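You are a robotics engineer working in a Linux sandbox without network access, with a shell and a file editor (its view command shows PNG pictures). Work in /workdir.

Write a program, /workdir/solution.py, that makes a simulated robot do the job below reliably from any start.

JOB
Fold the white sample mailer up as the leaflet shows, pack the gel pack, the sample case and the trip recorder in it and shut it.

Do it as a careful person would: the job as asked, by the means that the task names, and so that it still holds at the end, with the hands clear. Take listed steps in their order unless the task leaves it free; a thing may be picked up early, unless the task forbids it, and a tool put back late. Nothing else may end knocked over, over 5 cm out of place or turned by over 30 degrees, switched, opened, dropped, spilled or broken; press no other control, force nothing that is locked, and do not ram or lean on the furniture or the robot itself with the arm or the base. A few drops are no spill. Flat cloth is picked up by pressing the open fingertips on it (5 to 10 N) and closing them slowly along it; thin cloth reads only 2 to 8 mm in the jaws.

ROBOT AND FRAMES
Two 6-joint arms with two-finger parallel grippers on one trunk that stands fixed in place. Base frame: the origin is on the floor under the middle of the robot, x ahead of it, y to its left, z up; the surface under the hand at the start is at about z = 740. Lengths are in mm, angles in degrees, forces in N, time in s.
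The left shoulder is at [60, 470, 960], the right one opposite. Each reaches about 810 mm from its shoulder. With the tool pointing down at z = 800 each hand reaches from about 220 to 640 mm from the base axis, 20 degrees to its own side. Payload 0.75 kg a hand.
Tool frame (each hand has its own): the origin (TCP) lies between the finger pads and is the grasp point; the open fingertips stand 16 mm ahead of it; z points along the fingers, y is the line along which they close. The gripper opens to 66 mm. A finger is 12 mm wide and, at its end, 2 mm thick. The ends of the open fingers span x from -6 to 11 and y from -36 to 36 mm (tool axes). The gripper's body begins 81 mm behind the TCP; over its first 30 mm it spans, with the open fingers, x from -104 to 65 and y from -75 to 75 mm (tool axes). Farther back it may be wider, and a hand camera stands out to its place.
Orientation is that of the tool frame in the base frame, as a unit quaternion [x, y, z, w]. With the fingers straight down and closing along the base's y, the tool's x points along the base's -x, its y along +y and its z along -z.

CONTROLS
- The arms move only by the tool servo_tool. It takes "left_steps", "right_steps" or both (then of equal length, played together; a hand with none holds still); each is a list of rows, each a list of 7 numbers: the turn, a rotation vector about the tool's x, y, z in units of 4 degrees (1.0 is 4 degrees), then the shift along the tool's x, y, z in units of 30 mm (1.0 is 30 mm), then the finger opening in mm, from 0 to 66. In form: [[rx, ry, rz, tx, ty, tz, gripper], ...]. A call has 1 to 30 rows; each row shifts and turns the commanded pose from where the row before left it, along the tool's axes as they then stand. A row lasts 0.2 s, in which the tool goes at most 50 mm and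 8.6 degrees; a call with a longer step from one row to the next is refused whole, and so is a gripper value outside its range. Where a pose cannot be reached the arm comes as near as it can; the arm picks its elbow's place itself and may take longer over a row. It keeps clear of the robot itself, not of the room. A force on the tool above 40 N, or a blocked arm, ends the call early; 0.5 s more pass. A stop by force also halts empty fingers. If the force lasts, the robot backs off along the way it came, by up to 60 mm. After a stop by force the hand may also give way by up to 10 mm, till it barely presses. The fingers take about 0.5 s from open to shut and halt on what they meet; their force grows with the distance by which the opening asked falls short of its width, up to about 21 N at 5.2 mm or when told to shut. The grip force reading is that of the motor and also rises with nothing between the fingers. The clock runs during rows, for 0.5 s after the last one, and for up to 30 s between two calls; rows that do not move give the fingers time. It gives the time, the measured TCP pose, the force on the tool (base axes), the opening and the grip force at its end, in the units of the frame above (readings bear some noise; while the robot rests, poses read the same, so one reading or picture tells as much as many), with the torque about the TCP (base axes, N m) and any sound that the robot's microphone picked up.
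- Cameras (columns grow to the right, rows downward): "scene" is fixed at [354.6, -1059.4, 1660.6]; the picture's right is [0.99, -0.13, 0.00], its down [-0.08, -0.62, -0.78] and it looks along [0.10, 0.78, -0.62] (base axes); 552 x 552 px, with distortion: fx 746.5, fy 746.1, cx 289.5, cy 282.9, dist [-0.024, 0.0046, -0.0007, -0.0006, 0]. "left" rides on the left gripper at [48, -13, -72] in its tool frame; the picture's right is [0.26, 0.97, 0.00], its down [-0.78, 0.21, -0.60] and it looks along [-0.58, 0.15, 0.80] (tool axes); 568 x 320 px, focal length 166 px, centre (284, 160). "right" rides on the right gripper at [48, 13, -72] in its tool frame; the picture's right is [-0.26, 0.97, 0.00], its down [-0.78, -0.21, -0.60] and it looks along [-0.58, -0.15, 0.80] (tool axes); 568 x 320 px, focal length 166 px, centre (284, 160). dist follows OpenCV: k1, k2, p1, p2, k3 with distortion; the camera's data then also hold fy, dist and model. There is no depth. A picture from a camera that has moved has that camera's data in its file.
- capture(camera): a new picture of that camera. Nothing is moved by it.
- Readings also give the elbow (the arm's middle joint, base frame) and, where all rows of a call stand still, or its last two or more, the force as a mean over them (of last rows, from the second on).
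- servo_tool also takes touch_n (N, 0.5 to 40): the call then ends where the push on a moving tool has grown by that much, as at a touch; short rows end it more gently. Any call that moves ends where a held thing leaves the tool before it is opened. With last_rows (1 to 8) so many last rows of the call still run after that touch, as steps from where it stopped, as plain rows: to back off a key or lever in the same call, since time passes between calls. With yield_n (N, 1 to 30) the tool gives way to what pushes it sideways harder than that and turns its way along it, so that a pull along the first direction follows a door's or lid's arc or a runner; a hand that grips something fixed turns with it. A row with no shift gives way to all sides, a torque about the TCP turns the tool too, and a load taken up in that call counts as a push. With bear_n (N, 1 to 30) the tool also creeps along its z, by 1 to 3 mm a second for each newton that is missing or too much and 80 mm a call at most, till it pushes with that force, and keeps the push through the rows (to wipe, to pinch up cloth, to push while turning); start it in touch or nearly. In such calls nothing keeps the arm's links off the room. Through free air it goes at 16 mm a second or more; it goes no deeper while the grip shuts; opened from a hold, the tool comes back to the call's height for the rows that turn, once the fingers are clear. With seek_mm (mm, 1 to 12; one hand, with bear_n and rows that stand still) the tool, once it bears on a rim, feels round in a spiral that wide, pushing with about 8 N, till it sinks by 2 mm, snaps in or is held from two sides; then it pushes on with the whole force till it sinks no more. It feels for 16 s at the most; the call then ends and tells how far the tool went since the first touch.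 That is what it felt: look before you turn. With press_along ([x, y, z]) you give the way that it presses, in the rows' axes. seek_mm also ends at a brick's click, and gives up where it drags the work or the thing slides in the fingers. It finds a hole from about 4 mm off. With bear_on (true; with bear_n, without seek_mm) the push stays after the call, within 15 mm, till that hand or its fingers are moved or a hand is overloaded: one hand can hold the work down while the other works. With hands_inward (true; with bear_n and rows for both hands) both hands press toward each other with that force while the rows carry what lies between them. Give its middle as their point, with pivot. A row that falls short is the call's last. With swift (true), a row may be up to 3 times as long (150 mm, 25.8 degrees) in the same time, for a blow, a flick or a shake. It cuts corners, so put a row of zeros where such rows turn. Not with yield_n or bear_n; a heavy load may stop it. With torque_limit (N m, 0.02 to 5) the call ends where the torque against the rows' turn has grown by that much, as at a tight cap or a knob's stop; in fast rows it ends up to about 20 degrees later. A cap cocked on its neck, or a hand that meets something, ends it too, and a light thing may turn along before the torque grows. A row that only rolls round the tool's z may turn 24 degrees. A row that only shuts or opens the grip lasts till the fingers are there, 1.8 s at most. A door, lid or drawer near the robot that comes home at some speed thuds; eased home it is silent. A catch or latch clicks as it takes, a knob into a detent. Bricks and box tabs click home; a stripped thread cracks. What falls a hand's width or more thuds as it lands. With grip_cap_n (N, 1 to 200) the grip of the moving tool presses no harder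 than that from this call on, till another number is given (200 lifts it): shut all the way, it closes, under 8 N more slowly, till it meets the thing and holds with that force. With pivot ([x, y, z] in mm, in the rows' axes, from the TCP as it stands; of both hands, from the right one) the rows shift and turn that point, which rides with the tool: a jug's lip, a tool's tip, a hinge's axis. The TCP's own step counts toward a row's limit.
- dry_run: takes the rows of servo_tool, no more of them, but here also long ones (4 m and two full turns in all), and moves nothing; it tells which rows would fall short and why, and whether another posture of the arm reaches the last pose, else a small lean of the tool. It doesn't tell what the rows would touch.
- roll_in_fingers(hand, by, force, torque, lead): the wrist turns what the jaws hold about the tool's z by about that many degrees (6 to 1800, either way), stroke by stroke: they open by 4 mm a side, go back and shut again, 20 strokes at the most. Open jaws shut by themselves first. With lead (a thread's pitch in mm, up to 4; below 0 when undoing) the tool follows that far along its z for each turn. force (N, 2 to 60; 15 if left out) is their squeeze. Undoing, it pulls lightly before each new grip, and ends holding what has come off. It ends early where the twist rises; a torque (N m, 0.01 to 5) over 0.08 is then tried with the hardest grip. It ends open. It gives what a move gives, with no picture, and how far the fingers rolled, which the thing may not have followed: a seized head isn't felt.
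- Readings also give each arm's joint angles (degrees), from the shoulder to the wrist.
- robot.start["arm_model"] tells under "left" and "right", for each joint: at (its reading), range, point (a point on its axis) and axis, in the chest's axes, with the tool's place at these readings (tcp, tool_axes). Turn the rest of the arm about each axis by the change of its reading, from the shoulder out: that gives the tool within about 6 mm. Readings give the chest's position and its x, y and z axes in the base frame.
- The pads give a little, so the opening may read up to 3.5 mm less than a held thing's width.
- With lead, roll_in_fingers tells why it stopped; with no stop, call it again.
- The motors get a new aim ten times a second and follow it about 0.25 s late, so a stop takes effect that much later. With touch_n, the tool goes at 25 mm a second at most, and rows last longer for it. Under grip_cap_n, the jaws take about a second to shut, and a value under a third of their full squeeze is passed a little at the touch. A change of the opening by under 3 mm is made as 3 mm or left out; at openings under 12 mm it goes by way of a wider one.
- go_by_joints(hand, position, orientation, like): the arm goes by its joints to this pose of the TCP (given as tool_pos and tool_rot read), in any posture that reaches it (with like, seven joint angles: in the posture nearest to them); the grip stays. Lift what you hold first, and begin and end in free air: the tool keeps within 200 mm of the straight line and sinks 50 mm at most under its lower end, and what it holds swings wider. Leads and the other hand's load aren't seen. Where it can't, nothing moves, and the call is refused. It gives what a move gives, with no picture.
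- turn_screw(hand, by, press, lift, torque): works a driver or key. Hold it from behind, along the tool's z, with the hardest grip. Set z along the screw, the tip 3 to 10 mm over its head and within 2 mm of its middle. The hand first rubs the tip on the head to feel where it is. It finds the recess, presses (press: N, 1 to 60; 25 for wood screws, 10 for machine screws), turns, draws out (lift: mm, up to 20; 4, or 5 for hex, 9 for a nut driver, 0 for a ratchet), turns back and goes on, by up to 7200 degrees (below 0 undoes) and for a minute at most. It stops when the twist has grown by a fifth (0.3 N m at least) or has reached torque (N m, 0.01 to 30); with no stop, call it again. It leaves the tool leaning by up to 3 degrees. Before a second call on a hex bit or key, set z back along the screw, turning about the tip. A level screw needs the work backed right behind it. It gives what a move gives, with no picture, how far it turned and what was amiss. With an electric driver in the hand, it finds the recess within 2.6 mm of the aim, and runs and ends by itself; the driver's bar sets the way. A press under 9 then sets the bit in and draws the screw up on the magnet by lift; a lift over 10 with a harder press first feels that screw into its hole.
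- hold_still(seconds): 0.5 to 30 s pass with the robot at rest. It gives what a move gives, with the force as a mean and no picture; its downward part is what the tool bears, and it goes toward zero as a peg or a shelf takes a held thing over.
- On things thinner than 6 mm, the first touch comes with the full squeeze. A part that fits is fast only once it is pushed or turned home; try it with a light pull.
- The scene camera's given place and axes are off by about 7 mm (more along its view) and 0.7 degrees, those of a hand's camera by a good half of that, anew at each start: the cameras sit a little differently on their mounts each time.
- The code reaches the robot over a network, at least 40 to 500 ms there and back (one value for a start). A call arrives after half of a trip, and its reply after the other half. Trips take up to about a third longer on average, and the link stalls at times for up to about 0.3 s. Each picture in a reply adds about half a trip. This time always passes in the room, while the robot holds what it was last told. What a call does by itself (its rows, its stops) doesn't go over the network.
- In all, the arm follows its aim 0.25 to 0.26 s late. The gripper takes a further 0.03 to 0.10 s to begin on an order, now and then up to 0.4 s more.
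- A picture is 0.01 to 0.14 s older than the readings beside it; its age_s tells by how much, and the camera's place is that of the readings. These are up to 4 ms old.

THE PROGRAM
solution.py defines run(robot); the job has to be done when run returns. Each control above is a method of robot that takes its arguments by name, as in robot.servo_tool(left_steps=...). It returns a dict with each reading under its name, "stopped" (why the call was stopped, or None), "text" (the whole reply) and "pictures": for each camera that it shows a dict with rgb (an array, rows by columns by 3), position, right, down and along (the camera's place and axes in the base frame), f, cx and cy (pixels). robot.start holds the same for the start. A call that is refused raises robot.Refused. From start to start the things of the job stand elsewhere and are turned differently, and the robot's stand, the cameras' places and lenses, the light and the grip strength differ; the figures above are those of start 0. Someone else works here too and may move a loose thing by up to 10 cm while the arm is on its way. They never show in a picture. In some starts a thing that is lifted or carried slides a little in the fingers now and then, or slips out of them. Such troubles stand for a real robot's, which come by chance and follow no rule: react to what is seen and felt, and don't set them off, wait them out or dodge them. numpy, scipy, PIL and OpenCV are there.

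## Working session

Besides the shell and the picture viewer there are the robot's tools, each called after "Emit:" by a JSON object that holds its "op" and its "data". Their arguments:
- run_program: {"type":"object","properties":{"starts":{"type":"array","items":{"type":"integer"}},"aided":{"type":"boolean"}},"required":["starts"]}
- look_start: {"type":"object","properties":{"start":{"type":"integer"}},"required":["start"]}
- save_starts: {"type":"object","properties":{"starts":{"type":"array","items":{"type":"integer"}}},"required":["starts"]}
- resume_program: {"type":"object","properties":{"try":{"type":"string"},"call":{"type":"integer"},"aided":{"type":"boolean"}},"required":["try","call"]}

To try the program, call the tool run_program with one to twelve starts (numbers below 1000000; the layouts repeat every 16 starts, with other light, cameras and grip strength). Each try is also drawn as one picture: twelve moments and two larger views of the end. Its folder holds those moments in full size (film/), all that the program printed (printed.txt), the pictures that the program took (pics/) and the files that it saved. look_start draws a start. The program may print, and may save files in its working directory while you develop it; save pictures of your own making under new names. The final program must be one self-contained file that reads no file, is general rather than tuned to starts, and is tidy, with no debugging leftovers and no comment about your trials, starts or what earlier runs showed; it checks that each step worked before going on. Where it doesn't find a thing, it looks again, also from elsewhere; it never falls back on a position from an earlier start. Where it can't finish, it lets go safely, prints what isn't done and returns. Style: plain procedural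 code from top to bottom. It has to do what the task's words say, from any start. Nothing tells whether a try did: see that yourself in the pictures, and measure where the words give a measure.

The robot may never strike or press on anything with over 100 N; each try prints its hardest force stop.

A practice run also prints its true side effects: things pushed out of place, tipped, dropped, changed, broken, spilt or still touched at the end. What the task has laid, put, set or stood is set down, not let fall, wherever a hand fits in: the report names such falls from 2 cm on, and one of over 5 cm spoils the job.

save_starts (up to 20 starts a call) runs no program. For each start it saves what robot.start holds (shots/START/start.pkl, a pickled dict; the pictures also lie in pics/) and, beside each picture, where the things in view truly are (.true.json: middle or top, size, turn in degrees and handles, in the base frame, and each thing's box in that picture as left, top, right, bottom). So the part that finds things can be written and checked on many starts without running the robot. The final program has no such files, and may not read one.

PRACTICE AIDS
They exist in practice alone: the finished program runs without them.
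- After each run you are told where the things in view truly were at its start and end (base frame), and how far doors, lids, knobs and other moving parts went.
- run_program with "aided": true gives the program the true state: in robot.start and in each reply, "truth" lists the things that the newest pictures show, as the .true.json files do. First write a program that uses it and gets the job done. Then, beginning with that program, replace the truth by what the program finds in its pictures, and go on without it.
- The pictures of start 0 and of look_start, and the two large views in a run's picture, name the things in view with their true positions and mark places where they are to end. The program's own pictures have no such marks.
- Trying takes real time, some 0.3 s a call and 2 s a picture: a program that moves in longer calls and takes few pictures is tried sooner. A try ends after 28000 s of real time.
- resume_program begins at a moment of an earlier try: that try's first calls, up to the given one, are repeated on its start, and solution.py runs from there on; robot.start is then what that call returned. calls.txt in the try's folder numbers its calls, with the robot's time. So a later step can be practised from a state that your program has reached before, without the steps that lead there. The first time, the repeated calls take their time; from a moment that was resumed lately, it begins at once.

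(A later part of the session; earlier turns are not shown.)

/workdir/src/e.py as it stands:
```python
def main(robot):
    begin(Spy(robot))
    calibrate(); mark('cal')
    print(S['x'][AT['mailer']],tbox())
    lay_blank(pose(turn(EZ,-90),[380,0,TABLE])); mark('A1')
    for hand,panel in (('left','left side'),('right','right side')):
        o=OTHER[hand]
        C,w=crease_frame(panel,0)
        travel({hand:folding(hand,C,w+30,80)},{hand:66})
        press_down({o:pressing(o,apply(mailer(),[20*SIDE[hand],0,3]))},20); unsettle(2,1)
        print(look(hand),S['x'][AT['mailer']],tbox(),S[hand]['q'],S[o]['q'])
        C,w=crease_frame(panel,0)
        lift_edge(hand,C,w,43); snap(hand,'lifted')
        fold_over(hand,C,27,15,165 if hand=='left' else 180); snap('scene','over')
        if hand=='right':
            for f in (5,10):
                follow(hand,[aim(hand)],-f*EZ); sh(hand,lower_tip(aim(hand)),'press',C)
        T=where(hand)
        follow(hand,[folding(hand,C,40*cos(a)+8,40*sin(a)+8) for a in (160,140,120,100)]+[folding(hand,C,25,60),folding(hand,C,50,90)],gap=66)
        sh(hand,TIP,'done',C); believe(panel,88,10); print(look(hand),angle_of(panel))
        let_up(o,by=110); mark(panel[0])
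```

View /workdir/runs/014_start3/film.png

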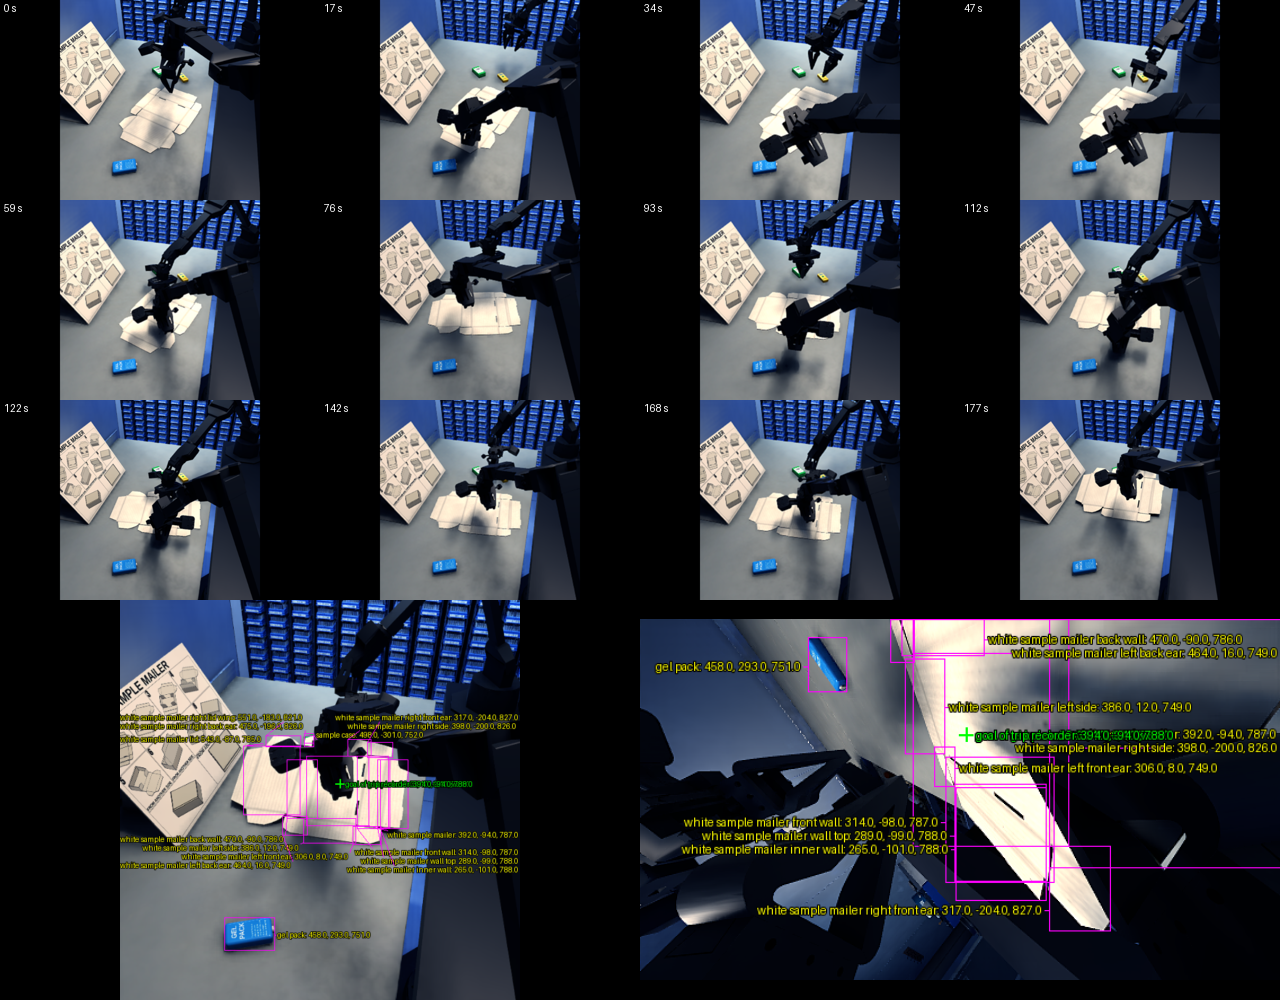

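```bash
cd /workdir; ls; cat mk.sh; cat src/a_core.py
```

```text
dev
mk.sh
pics
runs
shots
solution.py
src
start0
v
#!/bin/bash
cd /workdir; cat src/a_core.py src/b_vision.py src/c_steps.py src/z_dev.py src/e.py > solution.py; python3 -c "compile(open('solution.py').read(),'s','exec')"
"""Folds the sample mailer, packs it and shuts it.

Lengths are in mm, angles in degrees, forces in N. Poses are 4 x 4 matrices.
The mailer's frame has its origin under the middle of the floor, X along the
front wall and Y toward the lid.
"""
import cv2
import numpy as np
from scipy.spatial.transform import Rotation

HANDS = ('left', 'right')
SIDE = {'left': 1, 'right': -1}
OTHER = {'left': 'right', 'right': 'left'}
TABLE = 740.0
EX, EY, EZ = np.eye(3)

S = {}  # what the program knows: the robot, its last reply, the arms, the mailer


class Trouble(Exception):
    """A step can't be finished."""


# ---------------------------------------------------------------- geometry

def sin(deg):
    return np.sin(np.radians(deg))


def cos(deg):
    return np.cos(np.radians(deg))


def wrap(deg, period=360):
    return (deg + period / 2) % period - period / 2


def unit(v):
    return np.array(v, float) / np.linalg.norm(v)


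def heading(v):
    return np.degrees(np.arctan2(v[1], v[0]))


def level(deg):
    return np.array([cos(deg), sin(deg), 0.0])


def turn(axis, deg):
    x, y, z = axis
    k = np.array([[0, -z, y], [z, 0, -x], [-y, x, 0]]) / np.linalg.norm(axis)
    return np.eye(3) + sin(deg) * k + (1 - cos(deg)) * k @ k


def turn_vector(R):
    return np.degrees(Rotation.from_matrix(R).as_rotvec())


def pose(R, p):
    T = np.eye(4)
    T[:3, :3], T[:3, 3] = R, p
    return T


def inverse(T):
    return pose(T[:3, :3].T, -T[:3, :3].T @ T[:3, 3])


def apply(T, points):
    return np.asarray(points, float) @ T[:3, :3].T + T[:3, 3]


def shifted(T, by):
    return pose(T[:3, :3], T[:3, 3] + by)


def twist(x, centre=(0, 0, 0)):
    """A shift x[:3] and a turn x[3:] about centre."""
    R = Rotation.from_rotvec(np.radians(x[3:6])).as_matrix()
    return pose(R, x[:3] + centre - R @ centre)


def difference(A, B):
    """The twist that leads from A to B, in A's axes."""
    D = inverse(A) @ B
    return np.r_[D[:3, 3], turn_vector(D[:3, :3])]


def axes(along, closing):
    """Tool axes with the fingers along one direction, closing along another."""
    z = unit(along)
    y = unit(closing - z * (z @ closing))
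    return np.column_stack([np.cross(y, z), y, z])


def placed(R, point, on_tool):
    """The tool pose that puts the tool's point on_tool at point."""
    return pose(R, np.asarray(point, float) - R @ np.asarray(on_tool, float))


def line(A, B, step=20, angle=5):
    """Poses from A (left out) to B."""
    d = difference(A, B)
    n = int(np.ceil(max(np.linalg.norm(d[:3]) / step, np.linalg.norm(d[3:]) / angle, 1)))
    return [A @ twist(d * (i + 1) / n) for i in range(n)]


# ---------------------------------------------------------------- the mailer's blank

def mirrored(points):
    return [(-x, y) for x, y in reversed(points)]


def both_halves(points):
    return points + mirrored(points)


def blank():
    """For each panel: its parent, a point and the axis of its crease, and its outline."""
    panels = {
        'floor': (None, (0, 0), (1, 0), both_halves([(91.5, -56.6), (91.5, 56.6)])),
        'front wall': ('floor', (0, -56.6), (-1, 0), both_halves([(92, -99.6), (92, -56.6)])),
        'wall top': ('front wall', (0, -99.6), (-1, 0), both_halves([(88.4, -106.6), (88.4, -99.6)])),
        'inner wall': ('wall top', (0, -106.6), (-1, 0), both_halves(
            [(32.5, -146), (35, -149), (66, -149), (68.5, -146), (86, -146), (88.4, -106.6)])),
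        'back wall': ('floor', (0, 56.6), (1, 0), both_halves([(92, 56.6), (92, 99.7)])),
        'lid': ('back wall', (0, 99.7), (1, 0), both_halves([(87, 99.7), (87, 202.7)])),
        'flap': ('lid', (0, 202.7), (1, 0), both_halves([(81.8, 202.7), (71.3, 236.6)]))}
    for s, name, flip in ((1, 'right ', list), (-1, 'left ', mirrored)):
        panels[name + 'side'] = ('floor', (91.5 * s, 0), (0, -s), flip(
            [(91.5, -53.3), (134.6, -53.3), (134.6, 53.3), (91.5, 53.3)]))
        panels[name + 'front ear'] = (name + 'side', (0, -53.3), (-1, 0), flip(
            [(94.5, -53.3), (94.5, -108.4), (123, -108.4), (132.3, -89), (132.5, -53.3)]))
        panels[name + 'back ear'] = (name + 'side', (0, 53.3), (1, 0), flip(
            [(94.5, 53.3), (132.5, 53.3), (132.4, 83), (122.5, 102.5), (94.5, 102.5)]))
        panels[name + 'wing'] = ('lid', (87 * s, 0), (0, -s), flip(
            [(87, 105.3), (95, 107), (101, 111.3), (112.5, 125), (122.2, 143), (122.2, 181), (87, 195.2)]))
    return panels


PANELS = blank()
CREASES = list(PANELS)[1:]
SLOT = [(31.8, -52), (31.8, -47.5), (68.7, -47.5), (68.7, -52)]
CARD = 3.0


# ---------------------------------------------------------------- what has to be estimated

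def unknowns():
    """Where each unknown lies in the estimate, and how far off it may be at first."""
    parts = {'mailer': [300, 300, 180], 'scene': [6, 6, 14, 0.6, 0.6, 0.6]}
    for hand in HANDS:
        parts[hand, 'joints'] = [1.2, 0.8, 0.8, 2.5, 2.5, 2.5]
        parts[hand, 'stand'] = [6, 4, 3, 0.4, 0.4, 0.1]
        parts[hand, 'camera'] = [4, 4, 8, 0.3, 0.3, 0.3]
        parts[hand, 'rest'] = [0.7, 0.7, 0.7, 0.15, 0.15, 0.15]
    parts.update({name: [0.1] for name in CREASES})
    ends = np.cumsum([len(v) for v in parts.values()])
    at = {key: np.arange(end - len(v), end) for (key, v), end in zip(parts.items(), ends)}
    return at, np.concatenate(list(parts.values()))


AT, SPREAD = unknowns()


def believe(key, value, spread):
    """Drops what was known of an unknown and takes a new guess for it."""
    at = AT[key]
    S['x'][at] = value
    S['P'][at, :] = S['P'][:, at] = 0
    S['P'][at, at] = np.square(spread)


def mailer(x=None):
    px, py, yaw = (S['x'] if x is None else x)[AT['mailer']]
    return pose(turn(EZ, yaw), [px, py, TABLE])


def angle_of(panel):
    return S['x'][AT[panel][0]]


def panel_poses(x):
    """What carries each panel from the flat blank to where it stands, in the mailer's frame."""
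    poses = {'floor': np.eye(4)}
    for name in CREASES:
        parent, point, axis, _ = PANELS[name]
        R, p = turn([*axis, 0], x[AT[name][0]]), np.array([*point, CARD / 2])
        poses[name] = poses[parent] @ pose(R, p - R @ p)
    return poses


def given_pose(picture):
    R = np.column_stack([picture['right'], picture['down'], picture['along']])
    return pose(Rotation.from_matrix(R).as_matrix(), picture['position'])


# ---------------------------------------------------------------- arms

JOINTS = [0, 1, 3, 4, 5, 6]
LOWEST = np.array([-170, -100, 8, -165, 10, -170])
HIGHEST = np.array([170, 68, 170, 165, 122, 170])
FRICTION = np.array([0.14, 0.68, 0.43, 0.2, 0.22, 0.1])     # degrees of lag
STIFFNESS = np.array([750, 2200, 3500, 170, 650, 180])      # N mm per degree
DROOP = np.array([0, -0.15, 0, 0, 0, 0])
CHEST = np.array([0, 0, 960.0])


def forward(hand, q):
    """The tool's pose by the arm's model, and its change per degree of each joint."""
    model = S[hand]['model']
    R, t, columns = np.eye(3), CHEST, []
    for angle, k in zip(q, JOINTS):
        axis, point = unit(model['axis'][k]), np.array(model['point'][k])
        columns.append((R @ axis, R @ point + t))
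        Q = turn(axis, angle - model['at'][k])
        t, R = t + R @ (point - Q @ point), R @ Q
    T = pose(R @ S[hand]['tool axes'], R @ model['tcp'] + t)
    a, p = np.array(columns).transpose(1, 0, 2)
    return T, np.vstack([np.radians(np.cross(a, T[:3, 3] - p).T), a.T])


def shoulder(hand):
    return CHEST + S[hand]['model']['point'][1]


def backward(hand, T, q):
    """Joint angles near q for a pose by the model, and how far they miss it."""
    q, weight = np.array(q, float), np.array([1, 1, 1, 3.5, 3.5, 3.5])
    for _ in range(30):
        C, J = forward(hand, q)
        miss = weight * np.r_[T[:3, 3] - C[:3, 3], turn_vector(T[:3, :3] @ C[:3, :3].T)]
        if np.linalg.norm(miss) < 0.02:
            break
        J = J * weight[:, None]
        step = np.linalg.solve(J.T @ J + 1e-3 * np.eye(6), J.T @ miss)
        q += step * min(1, 25 / np.abs(step).max())
    return q, np.linalg.norm(miss)


def true_pose(hand, q, x=None):
    """Where the tool truly is at these joint readings, by the estimate x."""
    x = S['x'] if x is None else x
    return (twist(x[AT[hand, 'stand']], shoulder(hand)) @ forward(hand, q + x[AT[hand, 'joints']])[0]
            @ twist(x[AT[hand, 'rest']]))


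def joints_for(hand, T, near):
    """The joint readings at which the tool truly is at T, or None."""
    stand, offsets, rest = (S['x'][AT[hand, part]] for part in ('stand', 'joints', 'rest'))
    q, miss = backward(hand, inverse(twist(stand, shoulder(hand))) @ T @ inverse(twist(rest)), near + offsets)
    q = q - offsets
    return q if miss < 0.5 and np.all(q > LOWEST) and np.all(q < HIGHEST) else None


def posture_for(hand, T):
    """Joint readings for T with the elbow up and the wrist bent down, or None."""
    wrist = T[:3, 3] - 200 * T[:3, 2] - shoulder(hand)
    if np.linalg.norm(wrist) > 604:
        return None
    for roll in (0, 120, -120):
        seed = np.array([-SIDE[hand] * heading(wrist), 20, 80, 0, 70, roll])
        q = joints_for(hand, T, seed)
        if q is not None:
            return q
    return None


def read_pose(hand):
    reply = S['reply']
    return pose(Rotation.from_quat(reply[hand + '_tool_rot']).as_matrix(), reply[hand + '_tool_pos'])


def read_joints(hand):
    return backward(hand, read_pose(hand), np.array(S['reply'][hand + '_joint angles'])[JOINTS])[0]


def where(hand, on_tool=None):
    """The tool's pose as it stands, or the place of a point of it."""
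    T = true_pose(hand, read_joints(hand))
    return T if on_tool is None else apply(T, on_tool)


def aim(hand):
    """The pose that the hand was last sent to."""
    return true_pose(hand, S[hand]['q'])


def begin(robot):
    S.update(robot=robot, reply=robot.start, x=np.zeros(len(SPREAD)), P=np.diag(SPREAD ** 2))
    for hand in HANDS:
        model = robot.start['arm_model'][hand]
        S[hand] = {'model': model, 'gap': 66.0, 'force': np.zeros(3),
                   'tool axes': Rotation.from_matrix(np.array(model['tool_axes']).T).as_matrix()}
        S[hand].update(command=read_pose(hand), q=read_joints(hand),
                       mount=inverse(read_pose(hand)) @ given_pose(robot.start['pictures'][hand]))


def drive(plans, rest=2):
    """Plays, for each hand, a list of (joint readings, force to press with, finger gap).

    The joints are soft, so each command leads by what friction and that force
    take. Returns False if the robot stopped the move.
    """
    commands = {}
    count = max(len(plan) for plan in plans.values()) + rest
    for hand, plan in plans.items():
        arm, sense, commands[hand] = S[hand], np.zeros(6), []
        for i in range(count):
            q, force, gap = plan[min(i, len(plan) - 1)]
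            sense = np.clip(sense + (q - arm['q']) / 0.08, -1, 1) * (i < count - 1 or rest == 0)
            push = np.degrees(forward(hand, q)[1][:3].T @ force) / STIFFNESS
            commands[hand].append((forward(hand, q + FRICTION * sense + DROOP + push)[0], gap))
            arm.update(q=q, force=force, gap=gap)
    rows = {hand: [] for hand in plans}
    for i in range(count):
        parts = max(len(line(S[hand]['command'], commands[hand][i][0], 48, 8.4)) for hand in plans)
        for hand in plans:
            T, gap = commands[hand][i]
            for left in range(parts, 0, -1):
                d = difference(S[hand]['command'], T) / left
                rows[hand].append([*map(float, np.r_[d[3:] / 4, d[:3] / 30]), float(gap)])
                S[hand]['command'] = S[hand]['command'] @ twist(d)
    for i in range(0, len(rows[hand]), 30):
        S['reply'] = S['robot'].servo_tool(**{h + '_steps': r[i:i + 30] for h, r in rows.items()})
        if S['reply']['stopped']:
            for hand in plans:
                S[hand].update(command=read_pose(hand), q=read_joints(hand), force=np.zeros(3))
            return False
    return True


def plan_for(hand, poses, force=(0, 0, 0), gap=None):
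    """A plan through the poses; force and gap are one value or one for each pose."""
    forces = np.broadcast_to(np.array(force, float), (len(poses), 3))
    gaps = np.broadcast_to(S[hand]['gap'] if gap is None else gap, len(poses))
    q, plan = S[hand]['q'], []
    for T, f, g in zip(poses, forces, gaps):
        q = joints_for(hand, T, q)
        if q is None:
            raise Trouble(f'the {hand} hand does not reach {T[:3, 3].round()}')
        plan.append((q, f, g))
    return plan


def follow(hand, poses, force=(0, 0, 0), gap=None, rest=2):
    return drive({hand: plan_for(hand, poses, force, gap)}, rest)


def move(hand, T, force=(0, 0, 0), gap=None, step=20, rest=2):
    return follow(hand, line(aim(hand), T, step), force, gap, rest)


def travel(goals, gaps=None):
    """Swings one hand or both through free air, joint by joint, to their goal poses."""
    plans = {}
    for hand, T in goals.items():
        q0, q1 = S[hand]['q'], posture_for(hand, T)
        if q1 is None:
            raise Trouble(f'the {hand} hand does not reach {T[:3, 3].round()}')
        gap = (gaps or {}).get(hand, S[hand]['gap'])
        marks = [true_pose(hand, q) for q in np.linspace(q0, q1, 6)]
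        size = np.sum([np.abs(np.linalg.norm(difference(A, B).reshape(2, 3), axis=1))
                       for A, B in zip(marks, marks[1:])], axis=0)
        n = int(max(size[0] / 30, size[1] / 5.5)) + 2
        plans[hand] = []
        for share in (1 - cos(np.linspace(0, 180, n + 1)[1:])) / 2:
            q = q0 + (q1 - q0) * share
            C = true_pose(hand, q)
            sag = marks[0][2, 3] + (T[2, 3] - marks[0][2, 3]) * share - C[2, 3]
            raised = joints_for(hand, shifted(C, sag * EZ), q) if sag > 1 else None
            plans[hand].append((q if raised is None else raised, np.zeros(3), gap))
    if not drive(plans):
        raise Trouble('an arm met something on its way')
```

```bash
cd /workdir; cat src/b_vision.py
```

```text
# ---------------------------------------------------------------- pictures

def take(camera):
    return view_of(camera, S['robot'].capture(camera=camera)['pictures'][camera])


def view_of(camera, picture):
    """A picture with what is needed to measure in it."""
    view = dict(picture, camera=camera)
    red = picture['rgb'][:, :, 0].astype(np.float32)
    view['light'] = np.log(cv2.GaussianBlur(red, (0, 0), 0.7) + 25)
    dark = (picture['rgb'].mean(2) < 0.25 * np.percentile(picture['rgb'].mean(2), 88)).astype(np.uint8)
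    dark = cv2.morphologyEx(dark, cv2.MORPH_OPEN, np.ones((5, 5), np.uint8))
    view['robot'] = cv2.dilate(dark, np.ones((7, 7), np.uint8)).astype(np.float32)
    if camera in HANDS:
        tool = given_pose(picture) @ inverse(S[camera]['mount'])
        view['q'] = backward(camera, tool, read_joints(camera))[0]
    return view


def camera_pose(view, x=None):
    x, camera = S['x'] if x is None else x, view['camera']
    if camera == 'scene':
        return given_pose(view) @ twist(x[AT['scene']])
    return true_pose(camera, view['q'], x) @ S[camera]['mount'] @ twist(x[AT[camera, 'camera']])


def project(view, points):
    """Pixels of points given in the camera's frame."""
    depth = np.maximum(points[..., 2], 1e-3)
    a, b = points[..., 0] / depth, points[..., 1] / depth
    if 'dist' in view:
        k1, k2, p1, p2, k3 = view['dist']
        r = np.minimum(a * a + b * b, 2)
        a, b = a * k + 2 * p1 * a * b + p2 * (r + 2 * a * a), b * k + p1 * (r + 2 * b * b) + 2 * p2 * a * b
    return np.stack([view['f'] * a + view['cx'], view.get('fy', view['f']) * b + view['cy']], -1)


def sample(image, pixels, outside=None):
    pixels = np.clip(pixels, -9999, 9999).astype(np.float32)
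    border = cv2.BORDER_REPLICATE if outside is None else cv2.BORDER_CONSTANT
    return cv2.remap(image, pixels[..., 0], pixels[..., 1], cv2.INTER_LINEAR, borderMode=border,
                     borderValue=outside or 0)


def across(view, points, along, outward):
    """Pixels of edge points, and unit vectors along and outward across the edge there."""
    pixels = project(view, points)
    t = project(view, points + 0.5 * along) - pixels
    t /= np.linalg.norm(t, axis=1, keepdims=True) + 1e-9
    n = t[:, ::-1] * [1, -1]
    n *= np.where(((project(view, points + 0.5 * outward) - pixels) * n).sum(1) < 0, -1, 1)[:, None]
    return pixels, t, n


def steps_across(view, pixels, t, n, offsets):
    """How much the light falls going outward, at each offset across each edge point."""
    spots = pixels[:, None] + offsets[..., None] * n[:, None]
    fall = 0
    for along in (-1, 0, 1):
        inner, outer = (np.exp(sample(view['light'], spots + along * t[:, None] + s * n[:, None])) for s in (-1, 1))
        fall = fall + (inner - outer) / 3
    return fall / np.exp(sample(view['light'], spots)).max(1, keepdims=True), spots


def best_offsets(score, offsets, reach):
    """The strongest near peak of each row of scores: its offset and its height."""
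    peak = np.zeros_like(score, bool)
    peak[:, 1:-1] = (score[:, 1:-1] >= score[:, :-2]) & (score[:, 1:-1] > score[:, 2:])
    merit = np.minimum(score, 0.25) * np.exp(-0.5 * (offsets / (0.8 * reach)) ** 2) + 0.1 * score
    k, i = np.clip(np.argmax(np.where(peak, merit, -1), 1), 1, len(offsets) - 2), np.arange(len(score))
    a, b, c = score[i, k - 1], score[i, k], score[i, k + 1]
    return offsets[k] + 0.25 * np.clip((a - c) / np.minimum(a - 2 * b + c, -1e-6), -1, 1), b * peak[i, k]


def refine(x, keys, misfit, scale, noise):
    """Steps from x toward the estimate that agrees best with the pixel misfits and with what is known."""
    at = np.concatenate([AT[key] for key in keys])
    r = misfit(x)
    J = np.zeros((len(r), len(x)))
    for i in at:
        J[:, i] = (misfit(x + 0.01 * (np.arange(len(x)) == i)) - r) / 0.01
    known, start = np.linalg.inv(S['P']), x
    for _ in range(4):
        now = r + J @ (x - start)
        weight = 1 / (1 + (now / scale) ** 2) ** 2 / noise ** 2
        P = np.linalg.inv(known + J.T @ (J * weight[:, None]))
        x = x - P @ (J.T @ (weight * now) + known @ (x - S['x']))
    return x, (P + P.T) / 2


# ---------------------------------------------------------------- the fingers in the hand's picture

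def finger_edges():
    """Points on the outline of the open fingers' ends, with the way along and the way out."""
    rows = []
    for s in (1, -1):
        rows += [([x, 33 * s, 16], EX, EZ) for x in np.linspace(1, 7, 8)]
        for x, back, out in ((9.1, [0.19, 0.46 * s, -1], EX), (-1.1, [-0.32, 0.08 * s, -1], -EX)):
            rows += [(np.add([x, 33 * s, 16], np.multiply(k, back)), back, out) for k in np.linspace(3, 18, 8)]
    return np.array(rows).transpose(1, 0, 2)


def find_fingers(view):
    """Learns from the open fingers' outline how the camera sits on the hand."""
    hand, at = view['camera'], AT[view['camera'], 'camera']
    points, along, outward = finger_edges()

    def seen_from(x):
        return inverse(S[hand]['mount'] @ twist(x[at]))

    x = S['x'].copy()
    T = seen_from(x)
    n = across(view, apply(T, points), along @ T[:3, :3].T, outward @ T[:3, :3].T)[2]
    shifts = np.stack(np.meshgrid(np.arange(-14, 15.), np.arange(-14, 15.), np.arange(-24, 25., 2)), -1).reshape(-1, 3)
    pixels = project(view, apply(T, points) - shifts[:, None])
    rise = sample(view['light'], pixels + 1.5 * n) - sample(view['light'], pixels - 1.5 * n)
    x[at[:3]] += shifts[np.argmax(np.minimum(rise, 0.6).sum(1))]
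    for reach in (3, 2):
        T = seen_from(x)
        pixels, t, n = across(view, apply(T, points), along @ T[:3, :3].T, outward @ T[:3, :3].T)
        offsets = np.arange(-reach, reach + 0.1, 0.5)
        offset, strength = best_offsets(-steps_across(view, pixels, t, n, offsets[None])[0], offsets, reach)
        found, good = pixels + offset[:, None] * n, strength > 0.15

        def misfit(x):
            return ((project(view, apply(seen_from(x), points)) - found) * n).sum(1)[good]

        x, P = refine(x, [(hand, 'camera')], misfit, 0.4 * reach, 0.8)
    if np.sum(np.abs(misfit(x)) < 0.8) < 0.7 * len(points):
        return False
    S.update(x=x, P=P)
    return True


# ---------------------------------------------------------------- the mailer in a picture

def inside(points, outline):
    a = np.array(outline, float)
    b = np.roll(a, -1, 0)
    x, y = points[:, :1], points[:, 1:2]
    crossing = (b[:, 0] - a[:, 0]) * (y - a[:, 1]) / (b[:, 1] - a[:, 1] + 1e-12) + a[:, 0]
    return (((a[:, 1] > y) != (b[:, 1] > y)) & (x < crossing)).sum(1) % 2 == 1


def edge_table():
    """Points along the blank's edges: panel, place, way along, way out, and what lies next to it."""
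    rows = []
    for index, (name, (parent, _, _, outline)) in enumerate(PANELS.items()):
        for loop in [outline] + ([SLOT, mirrored(SLOT)] if name == 'floor' else []):
            for a, b in zip(np.array(loop, float), np.roll(loop, -1, 0)):
                length = np.linalg.norm(b - a)
                along = (b - a) / length
                out = along[::-1] * [1, -1]
                for s in np.arange(2 + length % 4 / 2, length - 1.9, 4):
                    p = a + s * along
                    near = [[n for n in PANELS if inside((p + d * out)[None], PANELS[n][3])[0]] for d in (1, 3, 5)]
                    crease = loop is outline and near[0]
                    if not crease or near[0] == [parent]:
                        rows.append([index, *p, CARD / 2, *along, 0, *out, 0, bool(crease), any(near)])
    rows = np.array(rows)
    return {'panel': rows[:, 0].astype(int), 'point': rows[:, 1:4], 'along': rows[:, 4:7], 'out': rows[:, 7:10],
            'crease': rows[:, 10] > 0, 'narrow': rows[:, 11] > 0}


EDGES = edge_table()


def edge_frames(view, x):
    """For each panel, what carries its points on the flat blank into the camera's frame."""
    seen = inverse(camera_pose(view, x)) @ mailer(x)
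    return np.array([seen @ T for T in panel_poses(x).values()])


def carried(frames, vectors, shift=1):
    return np.einsum('nij,nj->ni', frames[:, :3, :3], vectors) + shift * frames[:, :3, 3]


def hidden(frames, points, panel):
    """Which points, given in the camera's frame, lie behind another panel."""
    behind = np.zeros(len(points), bool)
    for index, (T, (_, _, _, outline)) in enumerate(zip(frames, PANELS.values())):
        eye, local = inverse(T)[:3, 3], apply(inverse(T), points)
        face = CARD * (eye[2] > CARD / 2)
        share = (face - eye[2]) / (local[:, 2] - eye[2] + 1e-9)
        hit = eye + share[:, None] * (local - eye)
        behind |= (panel != index) & (share > 0) & (np.abs(local[:, 2] - face) > 0.5) & (share < 1) & inside(hit, outline)
    return behind


def match_edges(view, x, reach):
    """Looks for the mailer's edges within reach pixels of where x puts them."""
    frames = edge_frames(view, x)
    panel, own = EDGES['panel'], frames[EDGES['panel']]
    lying = np.array([T[2, 2] > 0.97 and abs(apply(T, [*PANELS[n][1], 0])[2]) < 4
                      for n, T in panel_poses(x).items()])[panel]
    bent = np.array([False] + [abs(x[AT[n][0]]) > 35 for n in CREASES])[panel]
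    facing = np.sign(-(carried(own, EDGES['point']) * own[:, :3, 2]).sum(1))
    local = EDGES['point'] + np.outer(facing, EZ) * CARD / 2
    points, outward = carried(own, local), carried(own, EDGES['out'], 0)
    pixels, t, n = across(view, points, carried(own, EDGES['along'], 0), outward)
    thickness = ((project(view, points - CARD * facing[:, None] * own[:, :3, 2]) - pixels) * n).sum(1)
    offsets = np.arange(-reach - 0.5, reach + 0.6, 0.5)
    fall, spots = steps_across(view, pixels, t, n, offsets[None])
    rim = steps_across(view, pixels, t, n, offsets + np.maximum(thickness, 0)[:, None])[0]
    score = np.where(lying[:, None], fall, (np.abs(fall) + np.abs(rim)) * 0.7)
    score[sample(view['robot'], spots, 1) > 0.3] = 0
    offset, strength = best_offsets(score, offsets, reach)
    slant = np.abs((points * own[:, :3, 2]).sum(1)) / np.linalg.norm(points, axis=1)
    shown = ((points[:, 2] > 25) & (sample(view['robot'], pixels[None], 1)[0] < 0.3) & (slant > 0.1)
             & (bent | ~EDGES['crease']) & ~hidden(frames, points, panel) & ~(EDGES['narrow'] & (reach > 5)))
    good = shown & (strength > 0.04)
    found = pixels + offset[:, None] * n

    def misfit(x):
        at = project(view, carried(edge_frames(view, x)[panel[good]], local[good]))
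        return ((at - found[good]) * n[good]).sum(1) * np.where(lying[good], 1, 0.5)

    return misfit, shown, good, pixels


def track(view, x=None, reaches=(8, 5, 3, 2, 2)):
    """Fits the estimate to the mailer's edges. Returns it with the share of the edges that fit, and their number."""
    x, camera = S['x'].copy() if x is None else x, view['camera']
    keys = ['mailer'] + [n for n in CREASES if S['P'][AT[n][0], AT[n][0]] > 0.05]
    keys += ['scene'] if camera == 'scene' else [(camera, part) for part in ('joints', 'stand', 'camera', 'rest')]
    for reach in reaches:
        misfit, shown, good, pixels = match_edges(view, x, reach)
        if good.sum() < 20:
            return x, S['P'], 0, 0
        x, P = refine(x, keys, misfit, 0.25 * reach, 0.5 * reach)
    fits = np.sum(np.abs(misfit(x)) < 0.8)
    view['dbg'] = (shown, good, pixels, misfit(x))
    return x, P, fits / shown.sum(), fits


def table_map(view, image, middle, half, step, height=0, outside=None):
    """An image of the view redrawn as seen from above: x grows along the rows' index, y along the columns'."""
    ticks = np.arange(-half, half + 0.1, step)
    grid = np.stack(np.meshgrid(middle[0] + ticks, middle[1] + ticks, [TABLE + height], indexing='ij'), -1)[:, :, 0]
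    points = apply(inverse(camera_pose(view)), grid)
    pixels = np.where(points[..., 2:] > 20, project(view, points), -9999)
    return sample(image, pixels, outside), grid


def search(view, middle, far, yaws):
    """Slides the mailer's outline over the table's picture. Returns the best places, best first."""
    step, size = 3, 88
    light, grid = table_map(view, view['light'], middle, (far // step + size) * step, step)
    valid = table_map(view, 1 - view['robot'], middle, (far // step + size) * step, step, outside=0)[0] > 0.9
    eye, poses, found = camera_pose(view)[:3, 3] - [*middle[:2], TABLE], panel_poses(S['x']), []
    ways = np.arange(0, 360, 45)
    rises = []
    for way in ways:
        dx, dy = np.round(2.5 * level(way)[:2]).astype(int)
        inner, outer = (np.roll(np.where(valid, light, np.nan), (s * dx, s * dy), (0, 1)) for s in (1, -1))
        rises.append(np.nan_to_num(np.clip(inner - outer, -0.15, 0.15) - 0.03))
    rises = cv2.GaussianBlur(np.dstack(rises).astype(np.float32), (0, 0), 0.8)
    span = len(light) - 2 * size
    for yaw in yaws:
        shape = np.zeros((2 * size + 1, 2 * size + 1), np.uint8)
        for name, T in poses.items():
            corners = apply(T, [(*p, CARD) for p in PANELS[name][3]]) @ turn(EZ, yaw).T
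            corners = eye + (corners - eye) * eye[2] / np.maximum(eye[2] - corners[:, 2:], 20)
            cv2.fillPoly(shape, [np.round(corners[:, 1::-1] / step + size).astype(np.int32)], 1)
        shape = cv2.morphologyEx(shape, cv2.MORPH_CLOSE, np.ones((3, 3), np.uint8))
        slope = np.gradient(cv2.GaussianBlur(shape.astype(np.float32), (0, 0), 2))
        rim = max(cv2.findContours(shape, cv2.RETR_EXTERNAL, cv2.CHAIN_APPROX_NONE)[0], key=len)[::2, 0]
        score = sum(rises[i:i + span, j:j + span, round(heading([-slope[0][i, j], -slope[1][i, j]]) / 45) % 8]
                    for j, i in rim) / len(rim)
        i, j = np.unravel_index(np.argmax(score), score.shape)
        found.append((score[i, j], *grid[i + size, j + size, :2], yaw))
    best = []
    for _, *place in sorted(found, reverse=True):
        if all(abs(wrap(place[2] - other[2])) > 15 for other in best):
            best.append(place)
    return best[:3]


def locate(view, far=0, swing=0):
    """Finds the mailer in a view, within far mm and swing degrees of the estimate, and learns from it."""
    if view['camera'] in HANDS:
        believe((view['camera'], 'rest'), 0, SPREAD[AT[view['camera'], 'rest']])
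    results, place = [], S['x'][AT['mailer']]
    for start in search(view, place, far, place[2] + np.arange(-swing, swing + 1, 3)) if far else [place]:
        x = S['x'].copy()
        x[AT['mailer']] = start
        results.append(track(view, x, (4, 3, 2, 2) if view['camera'] == 'scene' else (12, 8, 5, 3, 2, 2)))
    x, P, share, fits = max(results, key=lambda result: result[2])
    view['res'] = [(round(r[2], 2), int(r[3])) for r in results]
    if share < 0.5 or fits < 50:
        return False
    S.update(x=x, P=P)
    return True
```

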